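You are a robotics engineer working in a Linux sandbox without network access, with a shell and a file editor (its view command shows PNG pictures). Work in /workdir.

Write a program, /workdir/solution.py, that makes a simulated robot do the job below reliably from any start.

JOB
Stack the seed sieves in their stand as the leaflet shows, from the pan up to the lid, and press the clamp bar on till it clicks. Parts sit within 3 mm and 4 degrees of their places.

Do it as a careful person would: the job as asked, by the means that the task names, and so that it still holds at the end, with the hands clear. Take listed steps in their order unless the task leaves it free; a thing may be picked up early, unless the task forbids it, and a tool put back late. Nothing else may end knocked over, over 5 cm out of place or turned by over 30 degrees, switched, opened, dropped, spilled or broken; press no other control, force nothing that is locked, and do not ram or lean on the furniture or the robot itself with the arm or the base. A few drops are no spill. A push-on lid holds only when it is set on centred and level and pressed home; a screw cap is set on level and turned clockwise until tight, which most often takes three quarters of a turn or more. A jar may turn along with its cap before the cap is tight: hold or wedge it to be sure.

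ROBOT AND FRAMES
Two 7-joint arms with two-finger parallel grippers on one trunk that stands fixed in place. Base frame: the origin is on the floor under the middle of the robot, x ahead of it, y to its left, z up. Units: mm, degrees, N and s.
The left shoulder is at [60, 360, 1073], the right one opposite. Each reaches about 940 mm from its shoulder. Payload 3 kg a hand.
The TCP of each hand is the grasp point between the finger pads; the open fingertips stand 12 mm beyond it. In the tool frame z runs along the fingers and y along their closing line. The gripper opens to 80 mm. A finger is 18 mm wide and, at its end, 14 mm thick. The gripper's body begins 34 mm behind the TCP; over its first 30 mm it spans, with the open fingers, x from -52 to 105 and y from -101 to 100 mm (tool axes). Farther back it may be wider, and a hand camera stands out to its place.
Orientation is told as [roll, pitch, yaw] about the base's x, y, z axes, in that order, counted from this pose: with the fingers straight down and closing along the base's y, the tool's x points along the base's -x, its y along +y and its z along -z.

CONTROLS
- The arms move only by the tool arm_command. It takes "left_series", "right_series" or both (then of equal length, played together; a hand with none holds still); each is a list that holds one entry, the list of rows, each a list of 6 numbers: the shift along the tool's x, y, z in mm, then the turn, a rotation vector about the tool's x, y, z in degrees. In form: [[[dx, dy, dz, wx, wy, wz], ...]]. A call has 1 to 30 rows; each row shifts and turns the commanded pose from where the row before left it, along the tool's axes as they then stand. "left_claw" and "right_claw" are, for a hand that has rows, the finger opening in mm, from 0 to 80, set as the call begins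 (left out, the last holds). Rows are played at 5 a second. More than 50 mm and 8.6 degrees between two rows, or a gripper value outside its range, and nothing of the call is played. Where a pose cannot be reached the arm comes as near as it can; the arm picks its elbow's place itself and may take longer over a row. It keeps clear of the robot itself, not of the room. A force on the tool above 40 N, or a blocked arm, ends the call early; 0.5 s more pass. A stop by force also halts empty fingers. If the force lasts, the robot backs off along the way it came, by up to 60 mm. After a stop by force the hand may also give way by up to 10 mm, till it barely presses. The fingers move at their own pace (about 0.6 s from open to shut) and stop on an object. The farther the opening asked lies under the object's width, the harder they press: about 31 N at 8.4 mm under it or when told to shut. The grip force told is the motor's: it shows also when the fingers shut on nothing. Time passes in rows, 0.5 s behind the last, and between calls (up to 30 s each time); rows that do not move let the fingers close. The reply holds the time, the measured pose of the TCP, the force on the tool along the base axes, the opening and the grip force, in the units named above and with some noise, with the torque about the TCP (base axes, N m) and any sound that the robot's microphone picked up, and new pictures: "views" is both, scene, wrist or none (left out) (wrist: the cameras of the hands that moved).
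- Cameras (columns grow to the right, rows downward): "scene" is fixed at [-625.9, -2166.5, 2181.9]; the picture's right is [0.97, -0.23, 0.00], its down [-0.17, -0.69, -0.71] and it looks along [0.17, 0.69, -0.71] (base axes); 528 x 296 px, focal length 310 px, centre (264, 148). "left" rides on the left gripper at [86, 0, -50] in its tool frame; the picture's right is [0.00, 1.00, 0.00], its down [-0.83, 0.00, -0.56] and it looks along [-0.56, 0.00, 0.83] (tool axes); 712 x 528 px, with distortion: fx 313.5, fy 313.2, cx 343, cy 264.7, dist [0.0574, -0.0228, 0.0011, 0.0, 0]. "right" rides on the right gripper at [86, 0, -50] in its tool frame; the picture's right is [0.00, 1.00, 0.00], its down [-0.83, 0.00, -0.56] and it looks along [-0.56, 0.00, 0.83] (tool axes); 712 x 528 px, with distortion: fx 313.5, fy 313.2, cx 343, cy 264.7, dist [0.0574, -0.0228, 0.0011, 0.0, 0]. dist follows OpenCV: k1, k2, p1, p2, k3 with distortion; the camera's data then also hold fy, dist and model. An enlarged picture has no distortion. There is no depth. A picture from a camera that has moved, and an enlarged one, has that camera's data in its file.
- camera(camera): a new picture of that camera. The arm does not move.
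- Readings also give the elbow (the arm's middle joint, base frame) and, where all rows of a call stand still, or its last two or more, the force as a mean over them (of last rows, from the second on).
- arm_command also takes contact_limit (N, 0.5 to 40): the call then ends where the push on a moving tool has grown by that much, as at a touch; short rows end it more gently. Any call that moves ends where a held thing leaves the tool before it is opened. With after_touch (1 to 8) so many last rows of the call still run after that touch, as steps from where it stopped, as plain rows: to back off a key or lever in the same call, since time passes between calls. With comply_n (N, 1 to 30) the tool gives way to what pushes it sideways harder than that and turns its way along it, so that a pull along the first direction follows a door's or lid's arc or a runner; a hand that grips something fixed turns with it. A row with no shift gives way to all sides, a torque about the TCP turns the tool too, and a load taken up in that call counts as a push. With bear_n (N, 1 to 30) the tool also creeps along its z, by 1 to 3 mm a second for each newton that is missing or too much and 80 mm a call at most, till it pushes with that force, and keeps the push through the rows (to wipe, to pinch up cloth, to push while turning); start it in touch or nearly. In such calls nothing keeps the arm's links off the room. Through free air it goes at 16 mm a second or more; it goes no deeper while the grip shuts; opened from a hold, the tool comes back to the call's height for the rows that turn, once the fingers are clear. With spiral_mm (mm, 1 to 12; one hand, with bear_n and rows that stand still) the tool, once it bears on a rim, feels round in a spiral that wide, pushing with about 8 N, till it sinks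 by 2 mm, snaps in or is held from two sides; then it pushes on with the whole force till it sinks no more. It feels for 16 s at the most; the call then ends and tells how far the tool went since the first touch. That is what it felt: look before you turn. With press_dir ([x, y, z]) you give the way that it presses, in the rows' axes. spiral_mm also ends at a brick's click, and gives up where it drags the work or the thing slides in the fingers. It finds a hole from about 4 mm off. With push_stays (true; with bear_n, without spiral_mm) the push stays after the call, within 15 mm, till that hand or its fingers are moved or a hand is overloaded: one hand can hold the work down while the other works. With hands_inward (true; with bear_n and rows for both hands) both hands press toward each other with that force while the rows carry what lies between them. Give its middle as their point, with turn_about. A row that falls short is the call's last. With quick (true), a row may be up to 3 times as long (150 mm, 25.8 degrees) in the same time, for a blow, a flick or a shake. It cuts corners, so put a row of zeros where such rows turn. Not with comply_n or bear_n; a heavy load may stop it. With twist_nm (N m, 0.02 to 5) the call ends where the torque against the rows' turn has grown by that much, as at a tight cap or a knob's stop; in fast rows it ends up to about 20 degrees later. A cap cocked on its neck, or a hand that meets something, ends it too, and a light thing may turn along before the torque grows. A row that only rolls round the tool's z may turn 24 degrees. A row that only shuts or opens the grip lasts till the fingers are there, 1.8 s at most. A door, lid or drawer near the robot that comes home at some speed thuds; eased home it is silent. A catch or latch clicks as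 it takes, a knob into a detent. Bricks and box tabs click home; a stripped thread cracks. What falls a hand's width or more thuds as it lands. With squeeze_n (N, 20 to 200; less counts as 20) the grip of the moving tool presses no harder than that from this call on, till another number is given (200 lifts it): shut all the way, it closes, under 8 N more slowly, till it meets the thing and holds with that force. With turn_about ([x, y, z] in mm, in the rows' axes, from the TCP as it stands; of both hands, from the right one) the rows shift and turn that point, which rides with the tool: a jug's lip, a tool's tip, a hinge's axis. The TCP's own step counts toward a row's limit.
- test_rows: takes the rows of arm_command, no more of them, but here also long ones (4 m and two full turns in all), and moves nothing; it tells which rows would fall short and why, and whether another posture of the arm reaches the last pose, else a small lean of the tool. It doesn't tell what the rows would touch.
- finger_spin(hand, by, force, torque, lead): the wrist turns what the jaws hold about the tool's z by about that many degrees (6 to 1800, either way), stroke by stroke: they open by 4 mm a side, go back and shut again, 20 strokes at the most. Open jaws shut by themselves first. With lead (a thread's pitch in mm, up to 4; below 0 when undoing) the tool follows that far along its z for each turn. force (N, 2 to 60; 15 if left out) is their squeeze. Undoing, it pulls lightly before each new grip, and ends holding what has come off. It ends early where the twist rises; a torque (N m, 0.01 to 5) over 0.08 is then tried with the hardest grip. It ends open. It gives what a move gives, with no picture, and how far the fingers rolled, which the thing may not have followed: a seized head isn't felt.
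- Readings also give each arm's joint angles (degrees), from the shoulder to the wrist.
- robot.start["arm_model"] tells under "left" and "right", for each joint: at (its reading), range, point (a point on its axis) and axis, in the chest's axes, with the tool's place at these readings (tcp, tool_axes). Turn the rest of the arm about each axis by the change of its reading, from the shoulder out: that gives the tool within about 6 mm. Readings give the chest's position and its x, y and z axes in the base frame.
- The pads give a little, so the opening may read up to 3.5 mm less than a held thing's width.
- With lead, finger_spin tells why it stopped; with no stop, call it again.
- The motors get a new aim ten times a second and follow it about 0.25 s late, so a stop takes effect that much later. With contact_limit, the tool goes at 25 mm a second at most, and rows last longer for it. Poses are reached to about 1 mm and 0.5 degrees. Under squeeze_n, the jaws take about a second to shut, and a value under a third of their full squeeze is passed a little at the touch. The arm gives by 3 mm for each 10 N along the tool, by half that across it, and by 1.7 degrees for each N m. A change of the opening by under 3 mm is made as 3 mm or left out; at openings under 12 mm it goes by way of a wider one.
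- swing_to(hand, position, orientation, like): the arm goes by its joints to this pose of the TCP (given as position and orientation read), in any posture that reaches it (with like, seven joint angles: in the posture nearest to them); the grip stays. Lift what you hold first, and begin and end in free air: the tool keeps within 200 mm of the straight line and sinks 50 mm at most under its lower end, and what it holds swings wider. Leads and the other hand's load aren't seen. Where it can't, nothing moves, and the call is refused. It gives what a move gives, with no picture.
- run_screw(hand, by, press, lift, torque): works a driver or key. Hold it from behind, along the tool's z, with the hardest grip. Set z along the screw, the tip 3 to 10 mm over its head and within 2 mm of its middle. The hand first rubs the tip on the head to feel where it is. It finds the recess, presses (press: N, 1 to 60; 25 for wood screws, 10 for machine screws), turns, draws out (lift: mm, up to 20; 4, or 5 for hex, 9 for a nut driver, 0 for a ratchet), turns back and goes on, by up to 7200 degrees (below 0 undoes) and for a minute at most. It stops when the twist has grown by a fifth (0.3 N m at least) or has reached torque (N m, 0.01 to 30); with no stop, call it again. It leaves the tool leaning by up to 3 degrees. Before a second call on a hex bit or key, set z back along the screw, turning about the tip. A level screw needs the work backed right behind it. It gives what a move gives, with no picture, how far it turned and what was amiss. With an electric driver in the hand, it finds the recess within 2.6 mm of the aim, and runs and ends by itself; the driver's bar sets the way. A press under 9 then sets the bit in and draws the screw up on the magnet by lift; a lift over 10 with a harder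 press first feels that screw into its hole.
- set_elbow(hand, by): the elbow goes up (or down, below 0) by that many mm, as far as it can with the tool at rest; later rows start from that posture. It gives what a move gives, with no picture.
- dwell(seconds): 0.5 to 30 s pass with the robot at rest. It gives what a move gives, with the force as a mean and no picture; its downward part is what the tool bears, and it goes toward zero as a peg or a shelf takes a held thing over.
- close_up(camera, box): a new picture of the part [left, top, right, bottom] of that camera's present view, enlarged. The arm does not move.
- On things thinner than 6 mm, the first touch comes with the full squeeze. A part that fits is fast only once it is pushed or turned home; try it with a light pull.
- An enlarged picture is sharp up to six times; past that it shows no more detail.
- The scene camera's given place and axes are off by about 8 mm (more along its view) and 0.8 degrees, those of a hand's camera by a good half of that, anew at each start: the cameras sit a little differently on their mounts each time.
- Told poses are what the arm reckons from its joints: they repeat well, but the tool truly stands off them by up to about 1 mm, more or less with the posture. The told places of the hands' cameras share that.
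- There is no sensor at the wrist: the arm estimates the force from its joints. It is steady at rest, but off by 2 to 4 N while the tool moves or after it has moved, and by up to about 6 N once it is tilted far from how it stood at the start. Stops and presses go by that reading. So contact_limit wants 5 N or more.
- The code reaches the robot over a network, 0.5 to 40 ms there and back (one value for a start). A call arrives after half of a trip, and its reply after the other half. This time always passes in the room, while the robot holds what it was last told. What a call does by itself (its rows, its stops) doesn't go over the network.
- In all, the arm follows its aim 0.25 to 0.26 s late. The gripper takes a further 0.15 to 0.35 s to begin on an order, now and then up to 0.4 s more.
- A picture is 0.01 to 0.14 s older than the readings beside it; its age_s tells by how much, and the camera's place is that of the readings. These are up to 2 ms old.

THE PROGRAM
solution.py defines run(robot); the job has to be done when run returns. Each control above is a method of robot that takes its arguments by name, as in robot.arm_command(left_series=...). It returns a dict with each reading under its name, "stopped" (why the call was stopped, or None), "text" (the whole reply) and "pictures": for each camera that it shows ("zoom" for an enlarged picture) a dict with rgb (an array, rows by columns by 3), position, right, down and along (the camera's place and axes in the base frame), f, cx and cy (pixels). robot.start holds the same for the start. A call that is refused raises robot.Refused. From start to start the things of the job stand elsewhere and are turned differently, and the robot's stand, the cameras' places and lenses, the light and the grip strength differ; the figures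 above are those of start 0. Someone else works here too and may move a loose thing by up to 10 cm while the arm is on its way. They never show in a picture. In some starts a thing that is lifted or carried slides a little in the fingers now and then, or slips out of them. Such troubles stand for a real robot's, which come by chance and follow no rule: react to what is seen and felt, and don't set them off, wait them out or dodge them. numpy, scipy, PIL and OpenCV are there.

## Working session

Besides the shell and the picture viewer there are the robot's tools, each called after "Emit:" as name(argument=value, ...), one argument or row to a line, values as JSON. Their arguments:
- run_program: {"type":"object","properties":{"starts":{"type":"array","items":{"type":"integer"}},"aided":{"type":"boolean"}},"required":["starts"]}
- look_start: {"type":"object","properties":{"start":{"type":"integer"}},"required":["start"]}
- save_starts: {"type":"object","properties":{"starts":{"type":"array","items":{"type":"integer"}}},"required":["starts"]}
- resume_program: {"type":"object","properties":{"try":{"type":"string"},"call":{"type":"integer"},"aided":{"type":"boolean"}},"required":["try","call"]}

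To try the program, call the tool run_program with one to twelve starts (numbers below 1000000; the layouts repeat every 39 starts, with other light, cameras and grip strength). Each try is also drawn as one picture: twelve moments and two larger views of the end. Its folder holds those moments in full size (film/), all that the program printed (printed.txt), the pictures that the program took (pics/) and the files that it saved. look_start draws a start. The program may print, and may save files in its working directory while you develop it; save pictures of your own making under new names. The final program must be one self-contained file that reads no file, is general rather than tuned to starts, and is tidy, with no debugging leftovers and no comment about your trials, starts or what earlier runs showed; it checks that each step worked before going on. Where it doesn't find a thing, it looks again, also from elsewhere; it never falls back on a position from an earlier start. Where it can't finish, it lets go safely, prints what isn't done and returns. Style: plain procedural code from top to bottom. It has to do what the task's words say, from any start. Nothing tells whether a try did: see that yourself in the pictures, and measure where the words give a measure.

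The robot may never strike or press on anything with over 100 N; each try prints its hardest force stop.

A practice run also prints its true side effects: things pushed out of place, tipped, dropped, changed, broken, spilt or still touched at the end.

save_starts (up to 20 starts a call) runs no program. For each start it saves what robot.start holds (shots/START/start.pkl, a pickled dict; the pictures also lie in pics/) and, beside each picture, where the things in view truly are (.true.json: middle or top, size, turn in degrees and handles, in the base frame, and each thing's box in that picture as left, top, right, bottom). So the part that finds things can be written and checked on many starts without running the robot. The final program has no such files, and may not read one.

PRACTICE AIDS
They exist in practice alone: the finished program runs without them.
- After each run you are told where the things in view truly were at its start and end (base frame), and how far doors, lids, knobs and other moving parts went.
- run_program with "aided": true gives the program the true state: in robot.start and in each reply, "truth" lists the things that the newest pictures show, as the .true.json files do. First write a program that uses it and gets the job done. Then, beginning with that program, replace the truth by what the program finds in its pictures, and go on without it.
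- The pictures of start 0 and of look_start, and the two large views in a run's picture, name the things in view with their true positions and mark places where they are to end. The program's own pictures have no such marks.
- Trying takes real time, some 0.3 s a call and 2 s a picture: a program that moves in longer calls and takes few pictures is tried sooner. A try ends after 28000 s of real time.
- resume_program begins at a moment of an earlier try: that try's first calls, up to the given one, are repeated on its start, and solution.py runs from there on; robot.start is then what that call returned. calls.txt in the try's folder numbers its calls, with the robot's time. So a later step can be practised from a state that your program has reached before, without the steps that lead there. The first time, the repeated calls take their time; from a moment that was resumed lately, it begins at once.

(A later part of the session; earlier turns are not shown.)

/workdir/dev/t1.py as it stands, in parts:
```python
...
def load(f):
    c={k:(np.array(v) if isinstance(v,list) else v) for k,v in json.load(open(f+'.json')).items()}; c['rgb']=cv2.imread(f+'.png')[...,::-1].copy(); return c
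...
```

```bash
cd /workdir; cat dev/layouts.txt; cat dev/reach.py; ls runs; ls shots/0; cat shots/0/*.true.json 2>/dev/null | head -80; ls shots/0/pics
```

```text
0 L [663.2, 213.4, 1015.9] R [521.1, -266.7, 1097.4] chest [0.1, 0.0, 1073.1]
     sieve stand [797.0, -87.0, 832.0] [160.0, 96.0, 183.0] -12.0 0 [740.0, 923.0]
     seed pan [725.0, -237.0, 753.0] [59.0, 59.0, 27.0] -8.0 0 [740.0, 767.0]
     blue sieve [614.0, 112.0, 753.0] [59.0, 59.0, 27.0] -47.0 0 [740.0, 767.0]
     green sieve [727.0, 34.0, 753.0] [59.0, 59.0, 27.0] -103.0 0 [740.0, 767.0]
     yellow sieve [642.0, 202.0, 753.0] [59.0, 59.0, 27.0] -9.0 0 [740.0, 767.0]
     orange sieve [633.0, 7.0, 753.0] [59.0, 59.0, 27.0] 81.0 0 [740.0, 767.0]
     red sieve [630.0, -142.0, 753.0] [59.0, 59.0, 27.0] 138.0 0 [740.0, 767.0]
     sieve lid [678.0, -348.0, 753.0] [58.0, 58.0, 26.0] 83.0 0 [740.0, 766.0]
     clamp bar [844.0, -258.0, 746.0] [148.0, 22.0, 12.0] 99.0 0 [740.0, 752.0]
1 L [609.3, 257.6, 1021.3] R [666.4, -184.8, 1099.2] chest [-0.0, -0.0, 1073.0]
     sieve stand [525.0, -7.0, 832.0] [160.0, 96.0, 183.0] -180.0 0 [740.0, 923.0]
     seed pan [496.0, 125.0, 753.0] [59.0, 59.0, 27.0] -140.0 0 [740.0, 767.0]
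     blue sieve [675.0, 87.0, 753.0] [59.0, 59.0, 27.0] 180.0 0 [740.0, 767.0]
     green sieve [593.0, 145.0, 753.0] [59.0, 59.0, 27.0] -107.0 0 [740.0, 767.0]
     yellow sieve [859.0, 17.0, 753.0] [59.0, 59.0, 27.0] 10.0 0 [740.0, 767.0]
     orange sieve [756.0, -93.0, 753.0] [59.0, 59.0, 27.0] -114.0 0 [740.0, 767.0]
     red sieve [773.0, 128.0, 753.0] [59.0, 59.0, 27.0] 122.0 0 [740.0, 767.0]
     sieve lid [693.0, 5.0, 753.0] [58.0, 58.0, 26.0] -160.0 0 [740.0, 766.0]
     leaflet [596.0, -312.0, 873.0] [420.0, 193.0, 265.0] 172.0 0 [740.0, 1005.0]
2 L [621.5, 250.9, 993.2] R [481.3, -237.4, 1101.8] chest [-0.1, 0.0, 1073.0]
     sieve stand [581.0, -49.0, 832.0] [160.0, 96.0, 183.0] -90.0 0 [740.0, 923.0]
     seed pan [436.0, -11.0, 753.0] [59.0, 59.0, 27.0] 76.0 0 [740.0, 767.0]
     blue sieve [728.0, -138.0, 753.0] [59.0, 59.0, 27.0] -110.0 0 [740.0, 767.0]
     green sieve [324.0, 83.0, 753.0] [59.0, 59.0, 27.0] -47.0 0 [740.0, 767.0]
     yellow sieve [724.0, -41.0, 753.0] [59.0, 59.0, 27.0] -83.0 0 [740.0, 767.0]
     orange sieve [708.0, 114.0, 753.0] [59.0, 59.0, 27.0] -57.0 0 [740.0, 767.0]
     red sieve [850.0, 106.0, 753.0] [59.0, 59.0, 27.0] 60.0 0 [740.0, 767.0]
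     sieve lid [474.0, 109.0, 753.0] [58.0, 58.0, 26.0] -33.0 0 [740.0, 766.0]
     clamp bar [348.0, -114.0, 746.0] [148.0, 22.0, 12.0] -2.0 0 [740.0, 752.0]
     leaflet [496.0, -302.0, 873.0] [420.0, 193.0, 265.0] 176.0 0 [740.0, 1005.0]
3 L [579.6, 315.4, 1029.1] R [633.7, -284.8, 997.3] chest [0.1, -0.1, 1072.9]
     sieve stand [306.0, -7.0, 832.0] [160.0, 96.0, 183.0] -87.0 0 [740.0, 923.0]
     seed pan [562.0, -119.0, 753.0] [59.0, 59.0, 27.0] -1.0 0 [740.0, 767.0]
     blue sieve [704.0, 137.0, 753.0] [59.0, 59.0, 27.0] 90.0 0 [740.0, 767.0]
     green sieve [347.0, 137.0, 753.0] [59.0, 59.0, 27.0] -60.0 0 [740.0, 767.0]
     yellow sieve [857.0, 55.0, 753.0] [59.0, 59.0, 27.0] 75.0 0 [740.0, 767.0]
     orange sieve [668.0, -82.0, 753.0] [59.0, 59.0, 27.0] 84.0 0 [740.0, 767.0]
     red sieve [452.0, -7.0, 753.0] [59.0, 59.0, 27.0] 129.0 0 [740.0, 767.0]
     sieve lid [584.0, 102.0, 753.0] [58.0, 58.0, 26.0] 104.0 0 [740.0, 766.0]
     clamp bar [423.0, -148.0, 746.0] [148.0, 22.0, 12.0] 19.0 0 [740.0, 752.0]
     leaflet [526.0, -322.0, 873.0] [420.0, 193.0, 265.0] 175.0 0 [740.0, 1005.0]
4 L [490.4, 150.6, 1025.9] R [558.2, -324.0, 1033.4] chest [-0.2, 0.1, 1073.0]
     sieve stand [610.0, -65.0, 832.0] [160.0, 96.0, 183.0] 175.0 0 [740.0, 923.0]
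     seed pan [445.0, -30.0, 753.0] [59.0, 59.0, 27.0] -98.0 0 [740.0, 767.0]
     blue sieve [548.0, -176.0, 753.0] [59.0, 59.0, 27.0] -153.0 0 [740.0, 767.0]
     green sieve [652.0, -197.0, 753.0] [59.0, 59.0, 27.0] 108.0 0 [740.0, 767.0]
     yellow sieve [787.0, -29.0, 753.0] [59.0, 59.0, 27.0] 61.0 0 [740.0, 767.0]
     orange sieve [798.0, -134.0, 753.0] [59.0, 59.0, 27.0] -89.0 0 [740.0, 767.0]
     red sieve [799.0, 73.0, 753.0] [59.0, 59.0, 27.0] 68.0 0 [740.0, 767.0]
     sieve lid [526.0, 39.0, 753.0] [58.0, 58.0, 26.0] -177.0 0 [740.0, 766.0]
     clamp bar [399.0, -114.0, 746.0] [148.0, 22.0, 12.0] -20.0 0 [740.0, 752.0]
     leaflet [577.0, -381.0, 873.0] [420.0, 193.0, 265.0] 171.0 0 [740.0, 1005.0]
5 L [638.5, 258.8, 1038.1] R [538.8, -278.4, 1094.6] chest [0.1, -0.1, 1073.1]
     sieve stand [505.0, 19.0, 832.0] [160.0, 96.0, 183.0] 175.0 0 [740.0, 923.0]
     seed pan [344.0, -53.0, 753.0] [59.0, 59.0, 27.0] 23.0 0 [740.0, 767.0]
     blue sieve [782.0, 108.0, 753.0] [59.0, 59.0, 27.0] -69.0 0 [740.0, 767.0]
     green sieve [491.0, -134.0, 753.0] [59.0, 59.0, 27.0] -147.0 0 [740.0, 767.0]
     yellow sieve [880.0, -89.0, 753.0] [59.0, 59.0, 27.0] -97.0 0 [740.0, 767.0]
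     orange sieve [584.0, 130.0, 753.0] [59.0, 59.0, 27.0] -70.0 0 [740.0, 767.0]
     red sieve [668.0, 28.0, 753.0] [59.0, 59.0, 27.0] -150.0 0 [740.0, 767.0]
     sieve lid [330.0, -145.0, 753.0] [58.0, 58.0, 26.0] 104.0 0 [740.0, 766.0]
     clamp bar [651.0, -140.0, 746.0] [148.0, 22.0, 12.0] 16.0 0 [740.0, 752.0]
     leaflet [632.0, -311.0, 873.0] [420.0, 193.0, 265.0] -174.0 0 [740.0, 1005.0]
6 L [553.4, 193.6, 1078.6] R [511.3, -215.8, 1079.5] chest [-0.1, -0.1, 1073.2]
     sieve stand [607.0, 44.0, 832.0] [160.0, 96.0, 183.0] -6.0 0 [740.0, 923.0]
     seed pan [651.0, 171.0, 753.0] [59.0, 59.0, 27.0] -15.0 0 [740.0, 767.0]
     blue sieve [417.0, 108.0, 753.0] [59.0, 59.0, 27.0] -115.0 0 [740.0, 767.0]
     green sieve [310.0, 2.0, 753.0] [59.0, 59.0, 27.0] -72.0 0 [740.0, 767.0]
     yellow sieve [845.0, -142.0, 753.0] [59.0, 59.0, 27.0] 82.0 0 [740.0, 767.0]
     orange sieve [475.0, -49.0, 753.0] [59.0, 59.0, 27.0] 173.0 0 [740.0, 767.0]
     red sieve [744.0, -32.0, 753.0] [59.0, 59.0, 27.0] -165.0 0 [740.0, 767.0]
     sieve lid [775.0, 97.0, 753.0] [58.0, 58.0, 26.0] 95.0 0 [740.0, 766.0]
     clamp bar [331.0, -132.0, 746.0] [148.0, 22.0, 12.0] 51.0 0 [740.0, 752.0]
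     leaflet [566.0, -334.0, 873.0] [420.0, 193.0, 265.0] -173.0 0 [740.0, 1005.0]
7 L [448.4, 276.7, 1090.6] R [641.3, -169.6, 1067.3] chest [-0.1, 0.0, 1073.0]
     sieve stand [441.0, 77.0, 832.0] [160.0, 96.0, 183.0] -78.0 0 [740.0, 923.0]
     seed pan [304.0, 10.0, 753.0] [59.0, 59.0, 27.0] 31.0 0 [740.0, 767.0]
     blue sieve [630.0, 148.0, 753.0] [59.0, 59.0, 27.0] 62.0 0 [740.0, 767.0]
     green sieve [365.0, -105.0, 753.0] [59.0, 59.0, 27.0] 84.0 0 [740.0, 767.0]
     yellow sieve [833.0, -49.0, 753.0] [59.0, 59.0, 27.0] 58.0 0 [740.0, 767.0]
     orange sieve [663.0, -100.0, 753.0] [59.0, 59.0, 27.0] -135.0 0 [740.0, 767.0]
     red sieve [762.0, 48.0, 753.0] [59.0, 59.0, 27.0] 92.0 0 [740.0, 767.0]
     sieve lid [485.0, -115.0, 753.0] [58.0, 58.0, 26.0] 39.0 0 [740.0, 766.0]
     clamp bar [564.0, 10.0, 746.0] [148.0, 22.0, 12.0] -96.0 0 [740.0, 752.0]
     leaflet [638.0, -297.0, 873.0] [420.0, 193.0, 265.0] 177.0 0 [740.0, 1005.0]
8 L [591.2, 178.4, 1037.6] R [550.6, -366.8, 1031.5] chest [-0.0, -0.1, 1073.0]
     sieve stand [588.0, -59.0, 832.0] [160.0, 96.0, 183.0] -174.0 0 [740.0, 923.0]
     seed pan [400.0, -62.0, 753.0] [59.0, 59.0, 27.0] 64.0 0 [740.0, 767.0]
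     blue sieve [531.0, 73.0, 753.0] [59.0, 59.0, 27.0] -49.0 0 [740.0, 767.0]
     green sieve [343.0, 85.0, 753.0] [59.0, 59.0, 27.0] -11.0 0 [740.0, 767.0]
     yellow sieve [888.0, -175.0, 753.0] [59.0, 59.0, 27.0] 124.0 0 [740.0, 767.0]
     orange sieve [730.0, 2.0, 753.0] [59.0, 59.0, 27.0] -98.0 0 [740.0, 767.0]
     red sieve [744.0, -118.0, 753.0] [59.0, 59.0, 27.0] 60.0 0 [740.0, 767.0]
     sieve lid [790.0, 84.0, 753.0] [58.0, 58.0, 26.0] 95.0 0 [740.0, 766.0]
     clamp bar [477.0, -178.0, 746.0] [148.0, 22.0, 12.0] 26.0 0 [740.0, 752.0]
     leaflet [566.0, -350.0, 873.0] [420.0, 193.0, 265.0] -179.0 0 [740.0, 1005.0]
9 L [551.6, 157.8, 1063.5] R [523.5, -408.4, 1085.7] chest [-0.2, -0.1, 1073.0]
     sieve stand [556.0, -125.0, 832.0] [160.0, 96.0, 183.0] 169.0 0 [740.0, 923.0]
     seed pan [298.0, -1.0, 753.0] [59.0, 59.0, 27.0] 160.0 0 [740.0, 767.0]
     blue sieve [409.0, 35.0, 753.0] [59.0, 59.0, 27.0] -8.0 0 [740.0, 767.0]
     green sieve [361.0, -240.0, 753.0] [59.0, 59.0, 27.0] -98.0 0 [740.0, 767.0]
     yellow sieve [734.0, -182.0, 753.0] [59.0, 59.0, 27.0] 174.0 0 [740.0, 767.0]
     orange sieve [778.0, 82.0, 753.0] [59.0, 59.0, 27.0] -129.0 0 [740.0, 767.0]
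     red sieve [797.0, -92.0, 753.0] [59.0, 59.0, 27.0] -122.0 0 [740.0, 767.0]
     sieve lid [649.0, 16.0, 753.0] [58.0, 58.0, 26.0] -162.0 0 [740.0, 766.0]
     clamp bar [518.0, -229.0, 746.0] [148.0, 22.0, 12.0] -10.0 0 [740.0, 752.0]
     leaflet [525.0, -418.0, 873.0] [420.0, 193.0, 265.0] 176.0 0 [740.0, 1005.0]
10 L [666.6, 207.8, 1075.3] R [425.9, -231.1, 1007.9] chest [0.2, -0.1, 1073.1]
     sieve stand [621.0, 11.0, 832.0] [160.0, 96.0, 183.0] -175.0 0 [740.0, 923.0]
     seed pan [699.0, -99.0, 753.0] [59.0, 59.0, 27.0] 7.0 0 [740.0, 767.0]
     blue sieve [830.0, -23.0, 753.0] [59.0, 59.0, 27.0] -57.0 0 [740.0, 767.0]
     green sieve [480.0, 39.0, 753.0] [59.0, 59.0, 27.0] -66.0 0 [740.0, 767.0]
     yellow sieve [810.0, -126.0, 753.0] [59.0, 59.0, 27.0] -3.0 0 [740.0, 767.0]
     orange sieve [886.0, 82.0, 753.0] [59.0, 59.0, 27.0] -109.0 0 [740.0, 767.0]
     red sieve [766.0, 89.0, 753.0] [59.0, 59.0, 27.0] -140.0 0 [740.0, 767.0]
     sieve lid [415.0, 141.0, 753.0] [58.0, 58.0, 26.0] -25.0 0 [740.0, 766.0]
     clamp bar [455.0, -78.0, 746.0] [148.0, 22.0, 12.0] 174.0 0 [740.0, 752.0]
     leaflet [615.0, -313.0, 873.0] [420.0, 193.0, 265.0] -179.0 0 [740.0, 1005.0]
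11 L [597.0, 211.6, 1053.1] R [576.5, -314.4, 1094.3] chest [0.1, 0.0, 1072.9]
     sieve stand [489.0, -91.0, 832.0] [160.0, 96.0, 183.0] 2.0 0 [740.0, 923.0]
     seed pan [494.0, 37.0, 753.0] [59.0, 59.0, 27.0] 20.0 0 [740.0, 767.0]
     blue sieve [659.0, -62.0, 753.0] [59.0, 59.0, 27.0] 26.0 0 [740.0, 767.0]
     green sieve [333.0, -152.0, 753.0] [59.0, 59.0, 27.0] 178.0 0 [740.0, 767.0]
     yellow sieve [874.0, -45.0, 753.0] [59.0, 59.0, 27.0] -90.0 0 [740.0, 767.0]
     orange sieve [687.0, -179.0, 753.0] [59.0, 59.0, 27.0] 161.0 0 [740.0, 767.0]
     red sieve [651.0, 34.0, 753.0] [59.0, 59.0, 27.0] 97.0 0 [740.0, 767.0]
     sieve lid [380.0, 93.0, 753.0] [58.0, 58.0, 26.0] 58.0 0 [740.0, 766.0]
     clamp bar [509.0, -194.0, 746.0] [148.0, 22.0, 12.0] -165.0 0 [740.0, 752.0]
     leaflet [481.0, -347.0, 873.0] [420.0, 193.0, 265.0] 178.0 0 [740.0, 1005.0]
12 L [531.5, 170.3, 1077.9] R [501.3, -225.4, 1023.1] chest [0.0, 0.2, 1072.8]
     sieve stand [557.0, -100.0, 832.0] [160.0, 96.0, 183.0] -174.0 0 [740.0, 923.0]
     seed pan [512.0, -255.0, 753.0] [59.0, 59.0, 27.0] 114.0 0 [740.0, 767.0]
     blue sieve [840.0, 49.0, 753.0] [59.0, 59.0, 27.0] 162.0 0 [740.0, 767.0]
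     green sieve [316.0, 26.0, 753.0] [59.0, 59.0, 27.0] -45.0 0 [740.0, 767.0]
     yellow sieve [784.0, -74.0, 753.0] [59.0, 59.0, 27.0] -145.0 0 [740.0, 767.0]
     orange sieve [447.0, 44.0, 753.0] [59.0, 59.0, 27.0] -7.0 0 [740.0, 767.0]
     red sieve [579.0, 12.0, 753.0] [59.0, 59.0, 27.0] -72.0 0 [740.0, 767.0]
     sieve lid [262.0, -245.0, 753.0] [58.0, 58.0, 26.0] -5.0 0 [740.0, 766.0]
     clamp bar [404.0, -133.0, 746.0] [148.0, 22.0, 12.0] -90.0 0 [740.0, 752.0]
     leaflet [580.0, -439.0, 873.0] [420.0, 193.0, 265.0] -178.0 0 [740.0, 1005.0]
13 L [509.0, 160.4, 1051.5] R [469.6, -304.6, 1102.0] chest [0.0, 0.0, 1073.2]
     sieve stand [694.0, -176.0, 832.0] [160.0, 96.0, 183.0] -1.0 0 [740.0, 923.0]
     seed pan [296.0, -140.0, 753.0] [59.0, 59.0, 27.0] 106.0 0 [740.0, 767.0]
     blue sieve [798.0, 81.0, 753.0] [59.0, 59.0, 27.0] -99.0 0 [740.0, 767.0]
     green sieve [709.0, 71.0, 753.0] [59.0, 59.0, 27.0] -149.0 0 [740.0, 767.0]
     yellow sieve [754.0, -33.0, 753.0] [59.0, 59.0, 27.0] 156.0 0 [740.0, 767.0]
     orange sieve [556.0, -6.0, 753.0] [59.0, 59.0, 27.0] -145.0 0 [740.0, 767.0]
     red sieve [871.0, -28.0, 753.0] [59.0, 59.0, 27.0] -120.0 0 [740.0, 767.0]
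     sieve lid [348.0, 54.0, 753.0] [58.0, 58.0, 26.0] 67.0 0 [740.0, 766.0]
     clamp bar [424.0, -142.0, 746.0] [148.0, 22.0, 12.0] 76.0 0 [740.0, 752.0]
     leaflet [536.0, -366.0, 873.0] [420.0, 193.0, 265.0] -179.0 0 [740.0, 1005.0]
14 L [490.3, 260.5, 1026.2] R [631.9, -269.4, 1043.5] chest [-0.0, -0.1, 1072.9]
     sieve stand [537.0, -11.0, 832.0] [160.0, 96.0, 183.0] -177.0 0 [740.0, 923.0]
     seed pan [509.0, 112.0, 753.0] [59.0, 59.0, 27.0] 78.0 0 [740.0, 767.0]
     blue sieve [718.0, 3.0, 753.0] [59.0, 59.0, 27.0] 58.0 0 [740.0, 767.0]
     green sieve [496.0, -137.0, 753.0] [59.0, 59.0, 27.0] -96.0 0 [740.0, 767.0]
     yellow sieve [827.0, -46.0, 753.0] [59.0, 59.0, 27.0] -103.0 0 [740.0, 767.0]
     orange sieve [398.0, -148.0, 753.0] [59.0, 59.0, 27.0] -14.0 0 [740.0, 767.0]
     red sieve [718.0, 157.0, 753.0] [59.0, 59.0, 27.0] 27.0 0 [740.0, 767.0]
     sieve lid [588.0, -133.0, 753.0] [58.0, 58.0, 26.0] 17.0 0 [740.0, 766.0]
     clamp bar [339.0, -21.0, 746.0] [148.0, 22.0, 12.0] -44.0 0 [740.0, 752.0]
     leaflet [504.0, -336.0, 873.0] [420.0, 193.0, 265.0] 179.0 0 [740.0, 1005.0]
15 L [460.9, 237.2, 995.7] R [545.0, -197.1, 1074.5] chest [-0.0, 0.0, 1073.0]
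     sieve stand [476.0, -11.0, 832.0] [160.0, 96.0, 183.0] -175.0 0 [740.0, 923.0]
     seed pan [303.0, -49.0, 753.0] [59.0, 59.0, 27.0] 178.0 0 [740.0, 767.0]
     blue sieve [752.0, 80.0, 753.0] [59.0, 59.0, 27.0] -153.0 0 [740.0, 767.0]
     green sieve [330.0, 42.0, 753.0] [59.0, 59.0, 27.0] -85.0 0 [740.0, 767.0]
     yellow sieve [734.0, -70.0, 753.0] [59.0, 59.0, 27.0] 144.0 0 [740.0, 767.0]
     orange sieve [633.0, -86.0, 753.0] [59.0, 59.0, 27.0] 64.0 0 [740.0, 767.0]
     red sieve [442.0, 118.0, 753.0] [59.0, 59.0, 27.0] 151.0 0 [740.0, 767.0]
     sieve lid [624.0, 105.0, 753.0] [58.0, 58.0, 26.0] -82.0 0 [740.0, 766.0]
     clamp bar [339.0, -130.0, 746.0] [148.0, 22.0, 12.0] 18.0 0 [740.0, 752.0]
     leaflet [606.0, -325.0, 873.0] [420.0, 193.0, 265.0] 170.0 0 [740.0, 1005.0]
16 L [624.0, 314.0, 1029.9] R [599.8, -188.1, 993.3] chest [0.1, -0.1, 1073.0]
     sieve stand [524.0, -7.0, 832.0] [160.0, 96.0, 183.0] 173.0 0 [740.0, 923.0]
     seed pan [338.0, 72.0, 753.0] [59.0, 59.0, 27.0] -85.0 0 [740.0, 767.0]
     blue sieve [854.0, 76.0, 753.0] [59.0, 59.0, 27.0] 113.0 0 [740.0, 767.0]
     green sieve [430.0, 141.0, 753.0] [59.0, 59.0, 27.0] -34.0 0 [740.0, 767.0]
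     yellow sieve [630.0, 137.0, 753.0] [59.0, 59.0, 27.0] -96.0 0 [740.0, 767.0]
     orange sieve [527.0, -154.0, 753.0] [59.0, 59.0, 27.0] -24.0 0 [740.0, 767.0]
     red sieve [680.0, -30.0, 753.0] [59.0, 59.0, 27.0] 19.0 0 [740.0, 767.0]
     sieve lid [648.0, -142.0, 753.0] [58.0, 58.0, 26.0] -103.0 0 [740.0, 766.0]
     clamp bar [386.0, -122.0, 746.0] [148.0, 22.0, 12.0] -174.0 0 [740.0, 752.0]
     leaflet [509.0, -335.0, 873.0] [420.0, 193.0, 265.0] -175.0 0 [740.0, 1005.0]
17 L [531.4, 223.0, 1033.6] R [571.8, -208.2, 992.7] chest [-0.0, -0.1, 1073.0]
     sieve stand [513.0, -17.0, 832.0] [160.0, 96.0, 183.0] -173.0 0 [740.0, 923.0]
< truncated lines 188-254 >
...7.0] -52.0 0 [740.0, 767.0]
     yellow sieve [839.0, -101.0, 753.0] [59.0, 59.0, 27.0] 15.0 0 [740.0, 767.0]
     orange sieve [738.0, 37.0, 753.0] [59.0, 59.0, 27.0] -86.0 0 [740.0, 767.0]
     red sieve [570.0, 100.0, 753.0] [59.0, 59.0, 27.0] 84.0 0 [740.0, 767.0]
     sieve lid [653.0, -111.0, 753.0] [58.0, 58.0, 26.0] -159.0 0 [740.0, 766.0]
     clamp bar [482.0, 120.0, 746.0] [148.0, 22.0, 12.0] -88.0 0 [740.0, 752.0]
     leaflet [667.0, -310.0, 873.0] [420.0, 193.0, 265.0] -171.0 0 [740.0, 1005.0]
24 L [549.1, 251.1, 1040.8] R [490.4, -213.7, 1078.4] chest [0.1, 0.1, 1073.0]
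     sieve stand [525.0, -23.0, 832.0] [160.0, 96.0, 183.0] 3.0 0 [740.0, 923.0]
     seed pan [341.0, 99.0, 753.0] [59.0, 59.0, 27.0] -146.0 0 [740.0, 767.0]
     blue sieve [679.0, 102.0, 753.0] [59.0, 59.0, 27.0] 153.0 0 [740.0, 767.0]
     green sieve [441.0, 109.0, 753.0] [59.0, 59.0, 27.0] -130.0 0 [740.0, 767.0]
     yellow sieve [785.0, 84.0, 753.0] [59.0, 59.0, 27.0] -160.0 0 [740.0, 767.0]
     orange sieve [659.0, -15.0, 753.0] [59.0, 59.0, 27.0] 175.0 0 [740.0, 767.0]
     red sieve [652.0, -134.0, 753.0] [59.0, 59.0, 27.0] -59.0 0 [740.0, 767.0]
     sieve lid [514.0, -138.0, 753.0] [58.0, 58.0, 26.0] 26.0 0 [740.0, 766.0]
     clamp bar [381.0, -142.0, 746.0] [148.0, 22.0, 12.0] -8.0 0 [740.0, 752.0]
     leaflet [554.0, -317.0, 873.0] [420.0, 193.0, 265.0] -176.0 0 [740.0, 1005.0]
25 L [569.7, 234.9, 1085.1] R [620.3, -244.7, 1099.7] chest [-0.0, 0.1, 1072.9]
     sieve stand [773.0, -94.0, 832.0] [160.0, 96.0, 183.0] 173.0 0 [740.0, 923.0]
     seed pan [668.0, 45.0, 753.0] [59.0, 59.0, 27.0] 149.0 0 [740.0, 767.0]
     blue sieve [465.0, 88.0, 753.0] [59.0, 59.0, 27.0] 14.0 0 [740.0, 767.0]
     yellow sieve [771.0, 85.0, 753.0] [59.0, 59.0, 27.0] 126.0 0 [740.0, 767.0]
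     orange sieve [557.0, 33.0, 753.0] [59.0, 59.0, 27.0] 83.0 0 [740.0, 767.0]
     red sieve [679.0, 146.0, 753.0] [59.0, 59.0, 27.0] -96.0 0 [740.0, 767.0]
     sieve lid [360.0, 49.0, 753.0] [58.0, 58.0, 26.0] 118.0 0 [740.0, 766.0]
     clamp bar [516.0, -105.0, 746.0] [148.0, 22.0, 12.0] -161.0 0 [740.0, 752.0]
     leaflet [627.0, -281.0, 873.0] [420.0, 193.0, 265.0] 177.0 0 [740.0, 1005.0]
26 L [545.1, 295.3, 1056.0] R [565.8, -236.4, 1042.9] chest [0.1, -0.1, 1073.0]
     sieve stand [506.0, -9.0, 832.0] [160.0, 96.0, 183.0] 173.0 0 [740.0, 923.0]
     seed pan [300.0, 88.0, 753.0] [59.0, 59.0, 27.0] 78.0 0 [740.0, 767.0]
     blue sieve [737.0, -33.0, 753.0] [59.0, 59.0, 27.0] 40.0 0 [740.0, 767.0]
     green sieve [349.0, -94.0, 753.0] [59.0, 59.0, 27.0] 105.0 0 [740.0, 767.0]
     yellow sieve [672.0, 105.0, 753.0] [59.0, 59.0, 27.0] 105.0 0 [740.0, 767.0]
     orange sieve [484.0, 131.0, 753.0] [59.0, 59.0, 27.0] 178.0 0 [740.0, 767.0]
     red sieve [807.0, 83.0, 753.0] [59.0, 59.0, 27.0] -95.0 0 [740.0, 767.0]
     sieve lid [558.0, -121.0, 753.0] [58.0, 58.0, 26.0] 69.0 0 [740.0, 766.0]
     clamp bar [371.0, 64.0, 746.0] [148.0, 22.0, 12.0] -86.0 0 [740.0, 752.0]
     leaflet [555.0, -341.0, 873.0] [420.0, 193.0, 265.0] 171.0 0 [740.0, 1005.0]
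27 L [513.8, 129.4, 1059.0] R [495.8, -282.7, 1101.2] chest [0.0, 0.0, 1072.9]
     sieve stand [574.0, 28.0, 832.0] [160.0, 96.0, 183.0] -8.0 0 [740.0, 923.0]
     seed pan [292.0, -20.0, 753.0] [59.0, 59.0, 27.0] 77.0 0 [740.0, 767.0]
     blue sieve [598.0, -154.0, 753.0] [59.0, 59.0, 27.0] -135.0 0 [740.0, 767.0]
     green sieve [717.0, 120.0, 753.0] [59.0, 59.0, 27.0] 66.0 0 [740.0, 767.0]
     yellow sieve [756.0, -144.0, 753.0] [59.0, 59.0, 27.0] 25.0 0 [740.0, 767.0]
     orange sieve [599.0, 143.0, 753.0] [59.0, 59.0, 27.0] -37.0 0 [740.0, 767.0]
     red sieve [791.0, 22.0, 753.0] [59.0, 59.0, 27.0] -102.0 0 [740.0, 767.0]
     sieve lid [385.0, 49.0, 753.0] [58.0, 58.0, 26.0] -12.0 0 [740.0, 766.0]
     clamp bar [344.0, -94.0, 746.0] [148.0, 22.0, 12.0] -170.0 0 [740.0, 752.0]
     leaflet [565.0, -337.0, 873.0] [420.0, 193.0, 265.0] -174.0 0 [740.0, 1005.0]
28 L [531.8, 158.3, 1005.3] R [587.8, -319.2, 1020.6] chest [-0.0, 0.0, 1072.9]
     sieve stand [532.0, -33.0, 832.0] [160.0, 96.0, 183.0] 167.0 0 [740.0, 923.0]
     seed pan [395.0, 85.0, 753.0] [59.0, 59.0, 27.0] 177.0 0 [740.0, 767.0]
     blue sieve [809.0, 80.0, 753.0] [59.0, 59.0, 27.0] 64.0 0 [740.0, 767.0]
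     green sieve [566.0, 101.0, 753.0] [59.0, 59.0, 27.0] 29.0 0 [740.0, 767.0]
     yellow sieve [735.0, -128.0, 753.0] [59.0, 59.0, 27.0] -157.0 0 [740.0, 767.0]
     orange sieve [693.0, -35.0, 753.0] [59.0, 59.0, 27.0] 179.0 0 [740.0, 767.0]
     red sieve [665.0, 100.0, 753.0] [59.0, 59.0, 27.0] -174.0 0 [740.0, 767.0]
     clamp bar [476.0, -160.0, 746.0] [148.0, 22.0, 12.0] 5.0 0 [740.0, 752.0]
     leaflet [569.0, -326.0, 873.0] [420.0, 193.0, 265.0] 180.0 0 [740.0, 1005.0]
29 L [487.4, 219.7, 1063.4] R [583.2, -362.3, 1034.1] chest [-0.0, -0.0, 1073.1]
     sieve stand [506.0, -38.0, 832.0] [160.0, 96.0, 183.0] 83.0 0 [740.0, 923.0]
     seed pan [370.0, -67.0, 753.0] [59.0, 59.0, 27.0] 143.0 0 [740.0, 767.0]
     blue sieve [672.0, 138.0, 753.0] [59.0, 59.0, 27.0] -159.0 0 [740.0, 767.0]
     green sieve [376.0, 62.0, 753.0] [59.0, 59.0, 27.0] 70.0 0 [740.0, 767.0]
     yellow sieve [642.0, -107.0, 753.0] [59.0, 59.0, 27.0] 164.0 0 [740.0, 767.0]
     orange sieve [799.0, 111.0, 753.0] [59.0, 59.0, 27.0] -125.0 0 [740.0, 767.0]
     red sieve [814.0, -82.0, 753.0] [59.0, 59.0, 27.0] 137.0 0 [740.0, 767.0]
     sieve lid [640.0, -13.0, 753.0] [58.0, 58.0, 26.0] -142.0 0 [740.0, 766.0]
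     clamp bar [271.0, -119.0, 746.0] [148.0, 22.0, 12.0] -88.0 0 [740.0, 752.0]
     leaflet [633.0, -293.0, 873.0] [420.0, 193.0, 265.0] -179.0 0 [740.0, 1005.0]
30 L [658.8, 172.3, 1050.9] R [466.0, -251.4, 1009.8] chest [-0.0, 0.0, 1073.1]
     sieve stand [561.0, -97.0, 832.0] [160.0, 96.0, 183.0] -179.0 0 [740.0, 923.0]
     seed pan [709.0, 42.0, 753.0] [59.0, 59.0, 27.0] -149.0 0 [740.0, 767.0]
     blue sieve [647.0, -229.0, 753.0] [59.0, 59.0, 27.0] -176.0 0 [740.0, 767.0]
     green sieve [356.0, 40.0, 753.0] [59.0, 59.0, 27.0] -54.0 0 [740.0, 767.0]
     yellow sieve [852.0, 34.0, 753.0] [59.0, 59.0, 27.0] 140.0 0 [740.0, 767.0]
     orange sieve [846.0, -162.0, 753.0] [59.0, 59.0, 27.0] 161.0 0 [740.0, 767.0]
     red sieve [729.0, -132.0, 753.0] [59.0, 59.0, 27.0] 93.0 0 [740.0, 767.0]
     sieve lid [503.0, 32.0, 753.0] [58.0, 58.0, 26.0] 37.0 0 [740.0, 766.0]
     clamp bar [385.0, -209.0, 746.0] [148.0, 22.0, 12.0] -7.0 0 [740.0, 752.0]
     leaflet [545.0, -416.0, 873.0] [420.0, 193.0, 265.0] 180.0 0 [740.0, 1005.0]
31 L [517.2, 215.2, 1036.1] R [579.8, -238.1, 1030.3] chest [-0.1, -0.1, 1073.0]
     sieve stand [477.0, 1.0, 832.0] [160.0, 96.0, 183.0] -161.0 0 [740.0, 923.0]
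     seed pan [412.0, 148.0, 753.0] [59.0, 59.0, 27.0] 161.0 0 [740.0, 767.0]
     blue sieve [687.0, 74.0, 753.0] [59.0, 59.0, 27.0] -124.0 0 [740.0, 767.0]
     yellow sieve [872.0, -92.0, 753.0] [59.0, 59.0, 27.0] 114.0 0 [740.0, 767.0]
     orange sieve [510.0, -125.0, 753.0] [59.0, 59.0, 27.0] -73.0 0 [740.0, 767.0]
     red sieve [826.0, 154.0, 753.0] [59.0, 59.0, 27.0] -168.0 0 [740.0, 767.0]
     sieve lid [704.0, -57.0, 753.0] [58.0, 58.0, 26.0] -83.0 0 [740.0, 766.0]
     clamp bar [294.0, 103.0, 746.0] [148.0, 22.0, 12.0] -110.0 0 [740.0, 752.0]
     leaflet [610.0, -294.0, 873.0] [420.0, 193.0, 265.0] -177.0 0 [740.0, 1005.0]
32 L [627.5, 293.8, 1061.0] R [561.7, -298.2, 1022.8] chest [-0.1, -0.0, 1073.0]
     sieve stand [520.0, 22.0, 832.0] [160.0, 96.0, 183.0] 87.0 0 [740.0, 923.0]
     seed pan [638.0, 42.0, 753.0] [59.0, 59.0, 27.0] -174.0 0 [740.0, 767.0]
     blue sieve [636.0, -48.0, 753.0] [59.0, 59.0, 27.0] 40.0 0 [740.0, 767.0]
     green sieve [296.0, -117.0, 753.0] [59.0, 59.0, 27.0] 97.0 0 [740.0, 767.0]
     yellow sieve [745.0, -144.0, 753.0] [59.0, 59.0, 27.0] -78.0 0 [740.0, 767.0]
     orange sieve [485.0, -150.0, 753.0] [59.0, 59.0, 27.0] 82.0 0 [740.0, 767.0]
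     red sieve [772.0, 55.0, 753.0] [59.0, 59.0, 27.0] -120.0 0 [740.0, 767.0]
     sieve lid [540.0, 168.0, 753.0] [58.0, 58.0, 26.0] -140.0 0 [740.0, 766.0]
     clamp bar [414.0, 19.0, 746.0] [148.0, 22.0, 12.0] 110.0 0 [740.0, 752.0]
     leaflet [517.0, -323.0, 873.0] [420.0, 193.0, 265.0] -174.0 0 [740.0, 1005.0]
33 L [661.6, 226.2, 1088.7] R [596.0, -310.0, 1077.3] chest [-0.1, -0.1, 1072.8]
     sieve stand [577.0, 66.0, 832.0] [160.0, 96.0, 183.0] -91.0 0 [740.0, 923.0]
     seed pan [326.0, 93.0, 753.0] [59.0, 59.0, 27.0] -153.0 0 [740.0, 767.0]
     blue sieve [865.0, 57.0, 753.0] [59.0, 59.0, 27.0] 57.0 0 [740.0, 767.0]
     green sieve [286.0, -44.0, 753.0] [59.0, 59.0, 27.0] 156.0 0 [740.0, 767.0]
     yellow sieve [732.0, 0.0, 753.0] [59.0, 59.0, 27.0] 165.0 0 [740.0, 767.0]
     orange sieve [766.0, 138.0, 753.0] [59.0, 59.0, 27.0] -67.0 0 [740.0, 767.0]
     red sieve [658.0, -126.0, 753.0] [59.0, 59.0, 27.0] -83.0 0 [740.0, 767.0]
     sieve lid [432.0, 108.0, 753.0] [58.0, 58.0, 26.0] 148.0 0 [740.0, 766.0]
     clamp bar [550.0, -106.0, 746.0] [148.0, 22.0, 12.0] 129.0 0 [740.0, 752.0]
     leaflet [545.0, -335.0, 873.0] [420.0, 193.0, 265.0] -168.0 0 [740.0, 1005.0]
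34 L [623.5, 151.4, 1001.1] R [583.4, -279.0, 1058.2] chest [-0.1, -0.1, 1073.0]
     sieve stand [572.0, -69.0, 832.0] [160.0, 96.0, 183.0] -93.0 0 [740.0, 923.0]
     seed pan [378.0, 12.0, 753.0] [59.0, 59.0, 27.0] -32.0 0 [740.0, 767.0]
     blue sieve [698.0, -101.0, 753.0] [59.0, 59.0, 27.0] -75.0 0 [740.0, 767.0]
     green sieve [460.0, 115.0, 753.0] [59.0, 59.0, 27.0] 24.0 0 [740.0, 767.0]
     yellow sieve [898.0, -63.0, 753.0] [59.0, 59.0, 27.0] -64.0 0 [740.0, 767.0]
     orange sieve [719.0, 10.0, 753.0] [59.0, 59.0, 27.0] -177.0 0 [740.0, 767.0]
     red sieve [701.0, 103.0, 753.0] [59.0, 59.0, 27.0] -70.0 0 [740.0, 767.0]
     sieve lid [585.0, 124.0, 753.0] [58.0, 58.0, 26.0] -33.0 0 [740.0, 766.0]
     clamp bar [401.0, -137.0, 746.0] [148.0, 22.0, 12.0] -170.0 0 [740.0, 752.0]
     leaflet [612.0, -322.0, 873.0] [420.0, 193.0, 265.0] 178.0 0 [740.0, 1005.0]
35 L [639.1, 190.3, 1062.0] R [527.7, -211.6, 1032.0] chest [0.1, -0.1, 1073.0]
     sieve stand [566.0, -119.0, 832.0] [160.0, 96.0, 183.0] 166.0 0 [740.0, 923.0]
     blue sieve [721.0, 122.0, 753.0] [59.0, 59.0, 27.0] -164.0 0 [740.0, 767.0]
     green sieve [422.0, -61.0, 753.0] [59.0, 59.0, 27.0] -8.0 0 [740.0, 767.0]
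     yellow sieve [805.0, 24.0, 753.0] [59.0, 59.0, 27.0] -149.0 0 [740.0, 767.0]
     orange sieve [693.0, 20.0, 753.0] [59.0, 59.0, 27.0] -42.0 0 [740.0, 767.0]
     red sieve [564.0, 110.0, 753.0] [59.0, 59.0, 27.0] -77.0 0 [740.0, 767.0]
     sieve lid [397.0, 122.0, 753.0] [58.0, 58.0, 26.0] 91.0 0 [740.0, 766.0]
     clamp bar [331.0, -97.0, 746.0] [148.0, 22.0, 12.0] 90.0 0 [740.0, 752.0]
     leaflet [544.0, -333.0, 873.0] [420.0, 193.0, 265.0] 174.0 0 [740.0, 1005.0]
36 L [542.0, 317.5, 1069.2] R [571.4, -261.2, 1044.0] chest [-0.1, 0.1, 1073.0]
     sieve stand [646.0, -14.0, 832.0] [160.0, 96.0, 183.0] -164.0 0 [740.0, 923.0]
     seed pan [570.0, -192.0, 753.0] [59.0, 59.0, 27.0] -92.0 0 [740.0, 767.0]
     blue sieve [806.0, 56.0, 753.0] [59.0, 59.0, 27.0] -65.0 0 [740.0, 767.0]
     green sieve [436.0, -58.0, 753.0] [59.0, 59.0, 27.0] -119.0 0 [740.0, 767.0]
     yellow sieve [705.0, 134.0, 753.0] [59.0, 59.0, 27.0] -146.0 0 [740.0, 767.0]
     orange sieve [767.0, 260.0, 753.0] [59.0, 59.0, 27.0] -66.0 0 [740.0, 767.0]
     red sieve [642.0, 210.0, 753.0] [59.0, 59.0, 27.0] -52.0 0 [740.0, 767.0]
     sieve lid [552.0, 88.0, 753.0] [58.0, 58.0, 26.0] -172.0 0 [740.0, 766.0]
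     clamp bar [673.0, -200.0, 746.0] [148.0, 22.0, 12.0] 39.0 0 [740.0, 752.0]
     leaflet [920.0, -163.0, 873.0] [420.0, 193.0, 265.0] -130.0 0 [740.0, 1005.0]
37 L [684.5, 114.3, 1000.5] R [534.0, -366.3, 1004.2] chest [-0.1, -0.2, 1073.0]
     sieve stand [527.0, -21.0, 832.0] [160.0, 96.0, 183.0] -13.0 0 [740.0, 923.0]
     seed pan [333.0, -127.0, 753.0] [59.0, 59.0, 27.0] -179.0 0 [740.0, 767.0]
     blue sieve [740.0, -217.0, 753.0] [59.0, 59.0, 27.0] -85.0 0 [740.0, 767.0]
     green sieve [357.0, -250.0, 753.0] [59.0, 59.0, 27.0] -174.0 0 [740.0, 767.0]
     yellow sieve [704.0, -129.0, 753.0] [59.0, 59.0, 27.0] -121.0 0 [740.0, 767.0]
     orange sieve [726.0, -32.0, 753.0] [59.0, 59.0, 27.0] -11.0 0 [740.0, 767.0]
     red sieve [857.0, 16.0, 753.0] [59.0, 59.0, 27.0] 56.0 0 [740.0, 767.0]
     sieve lid [325.0, 13.0, 753.0] [58.0, 58.0, 26.0] 22.0 0 [740.0, 766.0]
     clamp bar [479.0, -189.0, 746.0] [148.0, 22.0, 12.0] 26.0 0 [740.0, 752.0]
     leaflet [486.0, -434.0, 873.0] [420.0, 193.0, 265.0] -170.0 0 [740.0, 1005.0]
38 L [574.1, 241.9, 992.9] R [517.2, -276.6, 1052.4] chest [-0.0, -0.2, 1072.9]
     sieve stand [749.0, -90.0, 832.0] [160.0, 96.0, 183.0] -100.0 0 [740.0, 923.0]
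     seed pan [625.0, -253.0, 753.0] [59.0, 59.0, 27.0] 97.0 0 [740.0, 767.0]
     blue sieve [676.0, 88.0, 753.0] [59.0, 59.0, 27.0] -133.0 0 [740.0, 767.0]
     green sieve [636.0, -353.0, 753.0] [59.0, 59.0, 27.0] 136.0 0 [740.0, 767.0]
     yellow sieve [749.0, 226.0, 753.0] [59.0, 59.0, 27.0] 51.0 0 [740.0, 767.0]
     orange sieve [871.0, -32.0, 753.0] [59.0, 59.0, 27.0] -70.0 0 [740.0, 767.0]
     red sieve [588.0, -78.0, 753.0] [59.0, 59.0, 27.0] 3.0 0 [740.0, 767.0]
     sieve lid [896.0, -234.0, 753.0] [58.0, 58.0, 26.0] -101.0 0 [740.0, 766.0]
     clamp bar [762.0, -312.0, 746.0] [148.0, 22.0, 12.0] -57.0 0 [740.0, 752.0]
39 L [670.8, 175.4, 1025.3] R [488.8, -211.4, 1080.5] chest [0.0, -0.0, 1073.1]
     sieve stand [797.0, -87.0, 832.0] [160.0, 96.0, 183.0] -12.0 0 [740.0, 923.0]
     seed pan [725.0, -237.0, 753.0] [59.0, 59.0, 27.0] -8.0 0 [740.0, 767.0]
     blue sieve [614.0, 112.0, 753.0] [59.0, 59.0, 27.0] -47.0 0 [740.0, 767.0]
     green sieve [727.0, 34.0, 753.0] [59.0, 59.0, 27.0] -103.0 0 [740.0, 767.0]
     yellow sieve [642.0, 202.0, 753.0] [59.0, 59.0, 27.0] -9.0 0 [740.0, 767.0]
     orange sieve [633.0, 7.0, 753.0] [59.0, 59.0, 27.0] 81.0 0 [740.0, 767.0]
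     red sieve [630.0, -142.0, 753.0] [59.0, 59.0, 27.0] 138.0 0 [740.0, 767.0]
     sieve lid [678.0, -348.0, 753.0] [58.0, 58.0, 26.0] 83.0 0 [740.0, 766.0]
     clamp bar [844.0, -258.0, 746.0] [148.0, 22.0, 12.0] 99.0 0 [740.0, 752.0]
import sys; sys.path.insert(0,'dev')
from layouts import *
for s in range(39):
    T=things(s); o=[]
    for k,t in T.items():
        if k=='leaflet': continue
        x,y,_=t['centre']; dl=np.hypot(x-60,y-360); dr=np.hypot(x-60,y+360)
        if k=='sieve stand' or min(dl,dr)>770: o.append(f"{k} L{dl:.0f} R{dr:.0f}"+(f" yaw {t['yaw']}" if k=='sieve stand' else ''))
    print(s,' | '.join(o))
002_start1
004_start0
005_start0
006_start0
007_start1
008_start15
009_start39
009_start42
009_start47
009_start49
009_start52
009_start60
009_start62
009_start64
009_start71
009_start73
009_start75
009_start77
pics
start.pkl
000_left.json
000_left.png
000_left.true.json
000_right.json
000_right.png
000_right.true.json
000_scene.json
000_scene.png
000_scene.true.json
```

View /workdir/view/m.png

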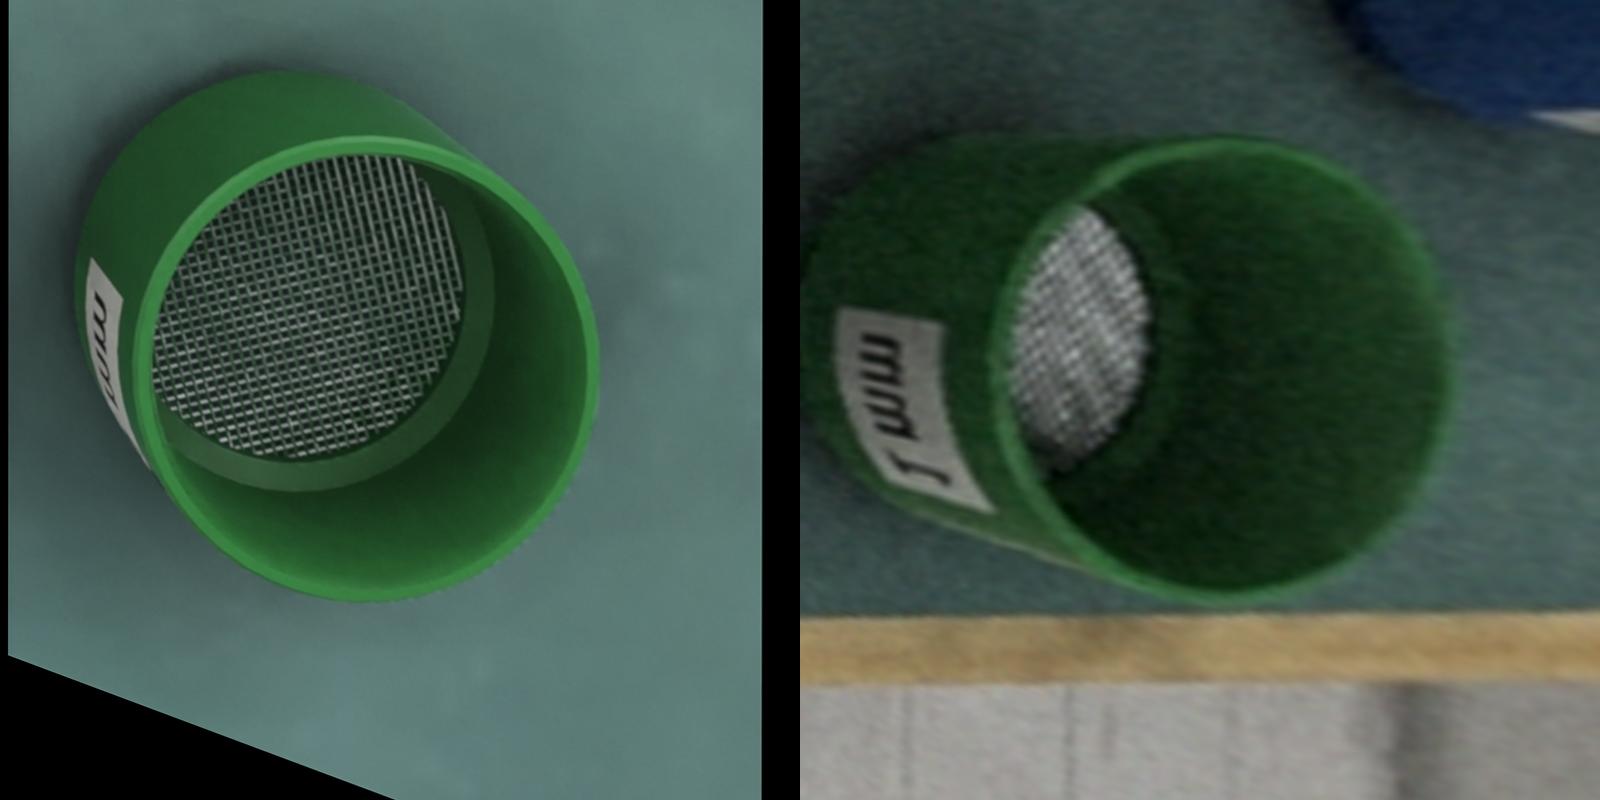

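```bash
cd /workdir; ls runs/004_start0/pics runs/007_start1 runs/008_start15; python3 -c "
import pickle
for f in ['runs/007_start1/log.pkl','runs/008_start15/log.pkl','runs/009_start39/log.pkl']:
    L=pickle.load(open(f,'rb'))
    for i,l in enumerate(L): print(f,i,l['tag'],l['hand'],l['pose'][0],l['pic']['rgb'].shape)
"
```

```text
runs/004_start0/pics:
000_left.json
000_left.png
000_right.json
000_right.png
000_scene.json
000_scene.png
003_right.json
003_right.png
004_zoom.json
004_zoom.png
005_zoom.json
005_zoom.png
006_zoom.json
006_zoom.png
007_zoom.json
007_zoom.png
008_zoom.json
008_zoom.png
012_right.json
012_right.png
013_zoom.json
013_zoom.png
014_zoom.json
014_zoom.png
015_zoom.json
015_zoom.png
016_zoom.json
016_zoom.png
017_zoom.json
017_zoom.png
018_zoom.json
018_zoom.png
019_zoom.json
019_zoom.png

runs/007_start1:
calls.txt
film
film.png
log.pkl
pics
printed.txt
solution.py

runs/008_start15:
calls.txt
film
film.png
log.pkl
pics
printed.txt
solution.py
runs/007_start1/log.pkl 0 survey right [5.4280e+02 1.0000e-01 1.1106e+03] (528, 712, 3)
runs/007_start1/log.pkl 1 above seed pan right [496.1 125.5 830.2] (528, 712, 3)
runs/007_start1/log.pkl 2 grip seed pan right [497.1 125.  762. ] (528, 712, 3)
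runs/007_start1/log.pkl 3 pan high right [525.4  -7.3 980. ] (528, 712, 3)
runs/007_start1/log.pkl 4 pan low right [525.1  -7.1 800.1] (528, 712, 3)
runs/007_start1/log.pkl 5 pan down right [525.7  -6.6 775.7] (528, 712, 3)
runs/007_start1/log.pkl 6 pan open right [525.7  -6.5 775.7] (528, 712, 3)
runs/007_start1/log.pkl 7 pan done right [524.9  -7.1 979.7] (528, 712, 3)
runs/007_start1/log.pkl 8 above blue sieve right [675.5  86.9 830.8] (528, 712, 3)
runs/007_start1/log.pkl 9 grip blue sieve right [675.4  87.  761.8] (528, 712, 3)
runs/007_start1/log.pkl 10 blue low right [525.4  -6.5 813.9] (528, 712, 3)
runs/007_start1/log.pkl 11 blue down right [525.3  -8.  796.8] (528, 712, 3)
runs/007_start1/log.pkl 12 blue open right [525.3  -8.  796.8] (528, 712, 3)
runs/007_start1/log.pkl 13 blue done right [524.5  -7.2 979.2] (528, 712, 3)
runs/008_start15/log.pkl 0 survey right [ 492.4    0.  1110.4] (528, 712, 3)
runs/008_start15/log.pkl 1 side right [475.3 -70.9 999.6] (528, 712, 3)
runs/008_start15/log.pkl 2 side right [475.3 -70.9 999.6] (526, 712, 3)
runs/008_start15/log.pkl 3 side right [ 445.5   41.7 1000. ] (528, 712, 3)
runs/008_start15/log.pkl 4 side right [ 445.5   41.7 1000. ] (526, 712, 3)
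runs/008_start15/log.pkl 5 above sieve lid right [623.6 106.  829.7] (528, 712, 3)
runs/008_start15/log.pkl 6 above sieve lid right [623.6 106.  829.7] (526, 712, 3)
runs/008_start15/log.pkl 7 grip sieve lid right [623.5 105.8 764.3] (528, 712, 3)
runs/008_start15/log.pkl 8 lid low right [476.1 -10.9 799.7] (528, 712, 3)
runs/008_start15/log.pkl 9 lid down right [475.3 -10.7 778.4] (528, 712, 3)
runs/008_start15/log.pkl 10 lid open right [475.3 -10.7 778.4] (528, 712, 3)
runs/008_start15/log.pkl 11 above clamp bar right [ 339.9 -129.4  830. ] (528, 712, 3)
runs/008_start15/log.pkl 12 above clamp bar right [ 339.9 -129.4  830. ] (526, 712, 3)
runs/008_start15/log.pkl 13 grip clamp bar right [ 340.  -129.7  753.8] (528, 712, 3)
runs/008_start15/log.pkl 14 bar high right [476.6 -10.4 985. ] (528, 712, 3)
runs/008_start15/log.pkl 15 bar low right [476.3 -10.4 944.8] (528, 712, 3)
runs/008_start15/log.pkl 16 bar low right [476.3 -10.4 944.8] (526, 712, 3)
runs/008_start15/log.pkl 17 bar low right [476.3 -10.4 944.8] (526, 712, 3)
runs/008_start15/log.pkl 18 bar down right [476.4 -11.6 928.1] (528, 712, 3)
runs/008_start15/log.pkl 19 bar pressed right [476.6 -10.9 921.8] (528, 712, 3)
runs/008_start15/log.pkl 20 bar pressed right [476.7 -10.5 921.8] (528, 712, 3)
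runs/008_start15/log.pkl 21 bar pressed right [477.  -10.4 921.7] (528, 712, 3)
runs/008_start15/log.pkl 22 bar pressed right [476.9 -11.1 920.8] (528, 712, 3)
runs/008_start15/log.pkl 23 bar open right [477.  -11.1 920.9] (528, 712, 3)
runs/008_start15/log.pkl 24 bar done right [474.8 -11.4 987.6] (528, 712, 3)
runs/009_start39/log.pkl 0 start left [ 670.8  175.4 1025.3] (528, 712, 3)
runs/009_start39/log.pkl 1 start right [ 488.8 -211.4 1080.5] (528, 712, 3)
runs/009_start39/log.pkl 2 survey left [ 420.4   99.6 1130. ] (528, 712, 3)
runs/009_start39/log.pkl 3 survey left [ 599.5  169.3 1100.8] (528, 712, 3)
runs/009_start39/log.pkl 4 survey left [ 740.7   79.3 1090.2] (528, 712, 3)
runs/009_start39/log.pkl 5 survey right [ 419.9 -100.8 1130.9] (528, 712, 3)
runs/009_start39/log.pkl 6 survey right [ 599.6 -169.7 1099.9] (528, 712, 3)
runs/009_start39/log.pkl 7 survey right [ 739.9  -79.2 1090.6] (528, 712, 3)
```

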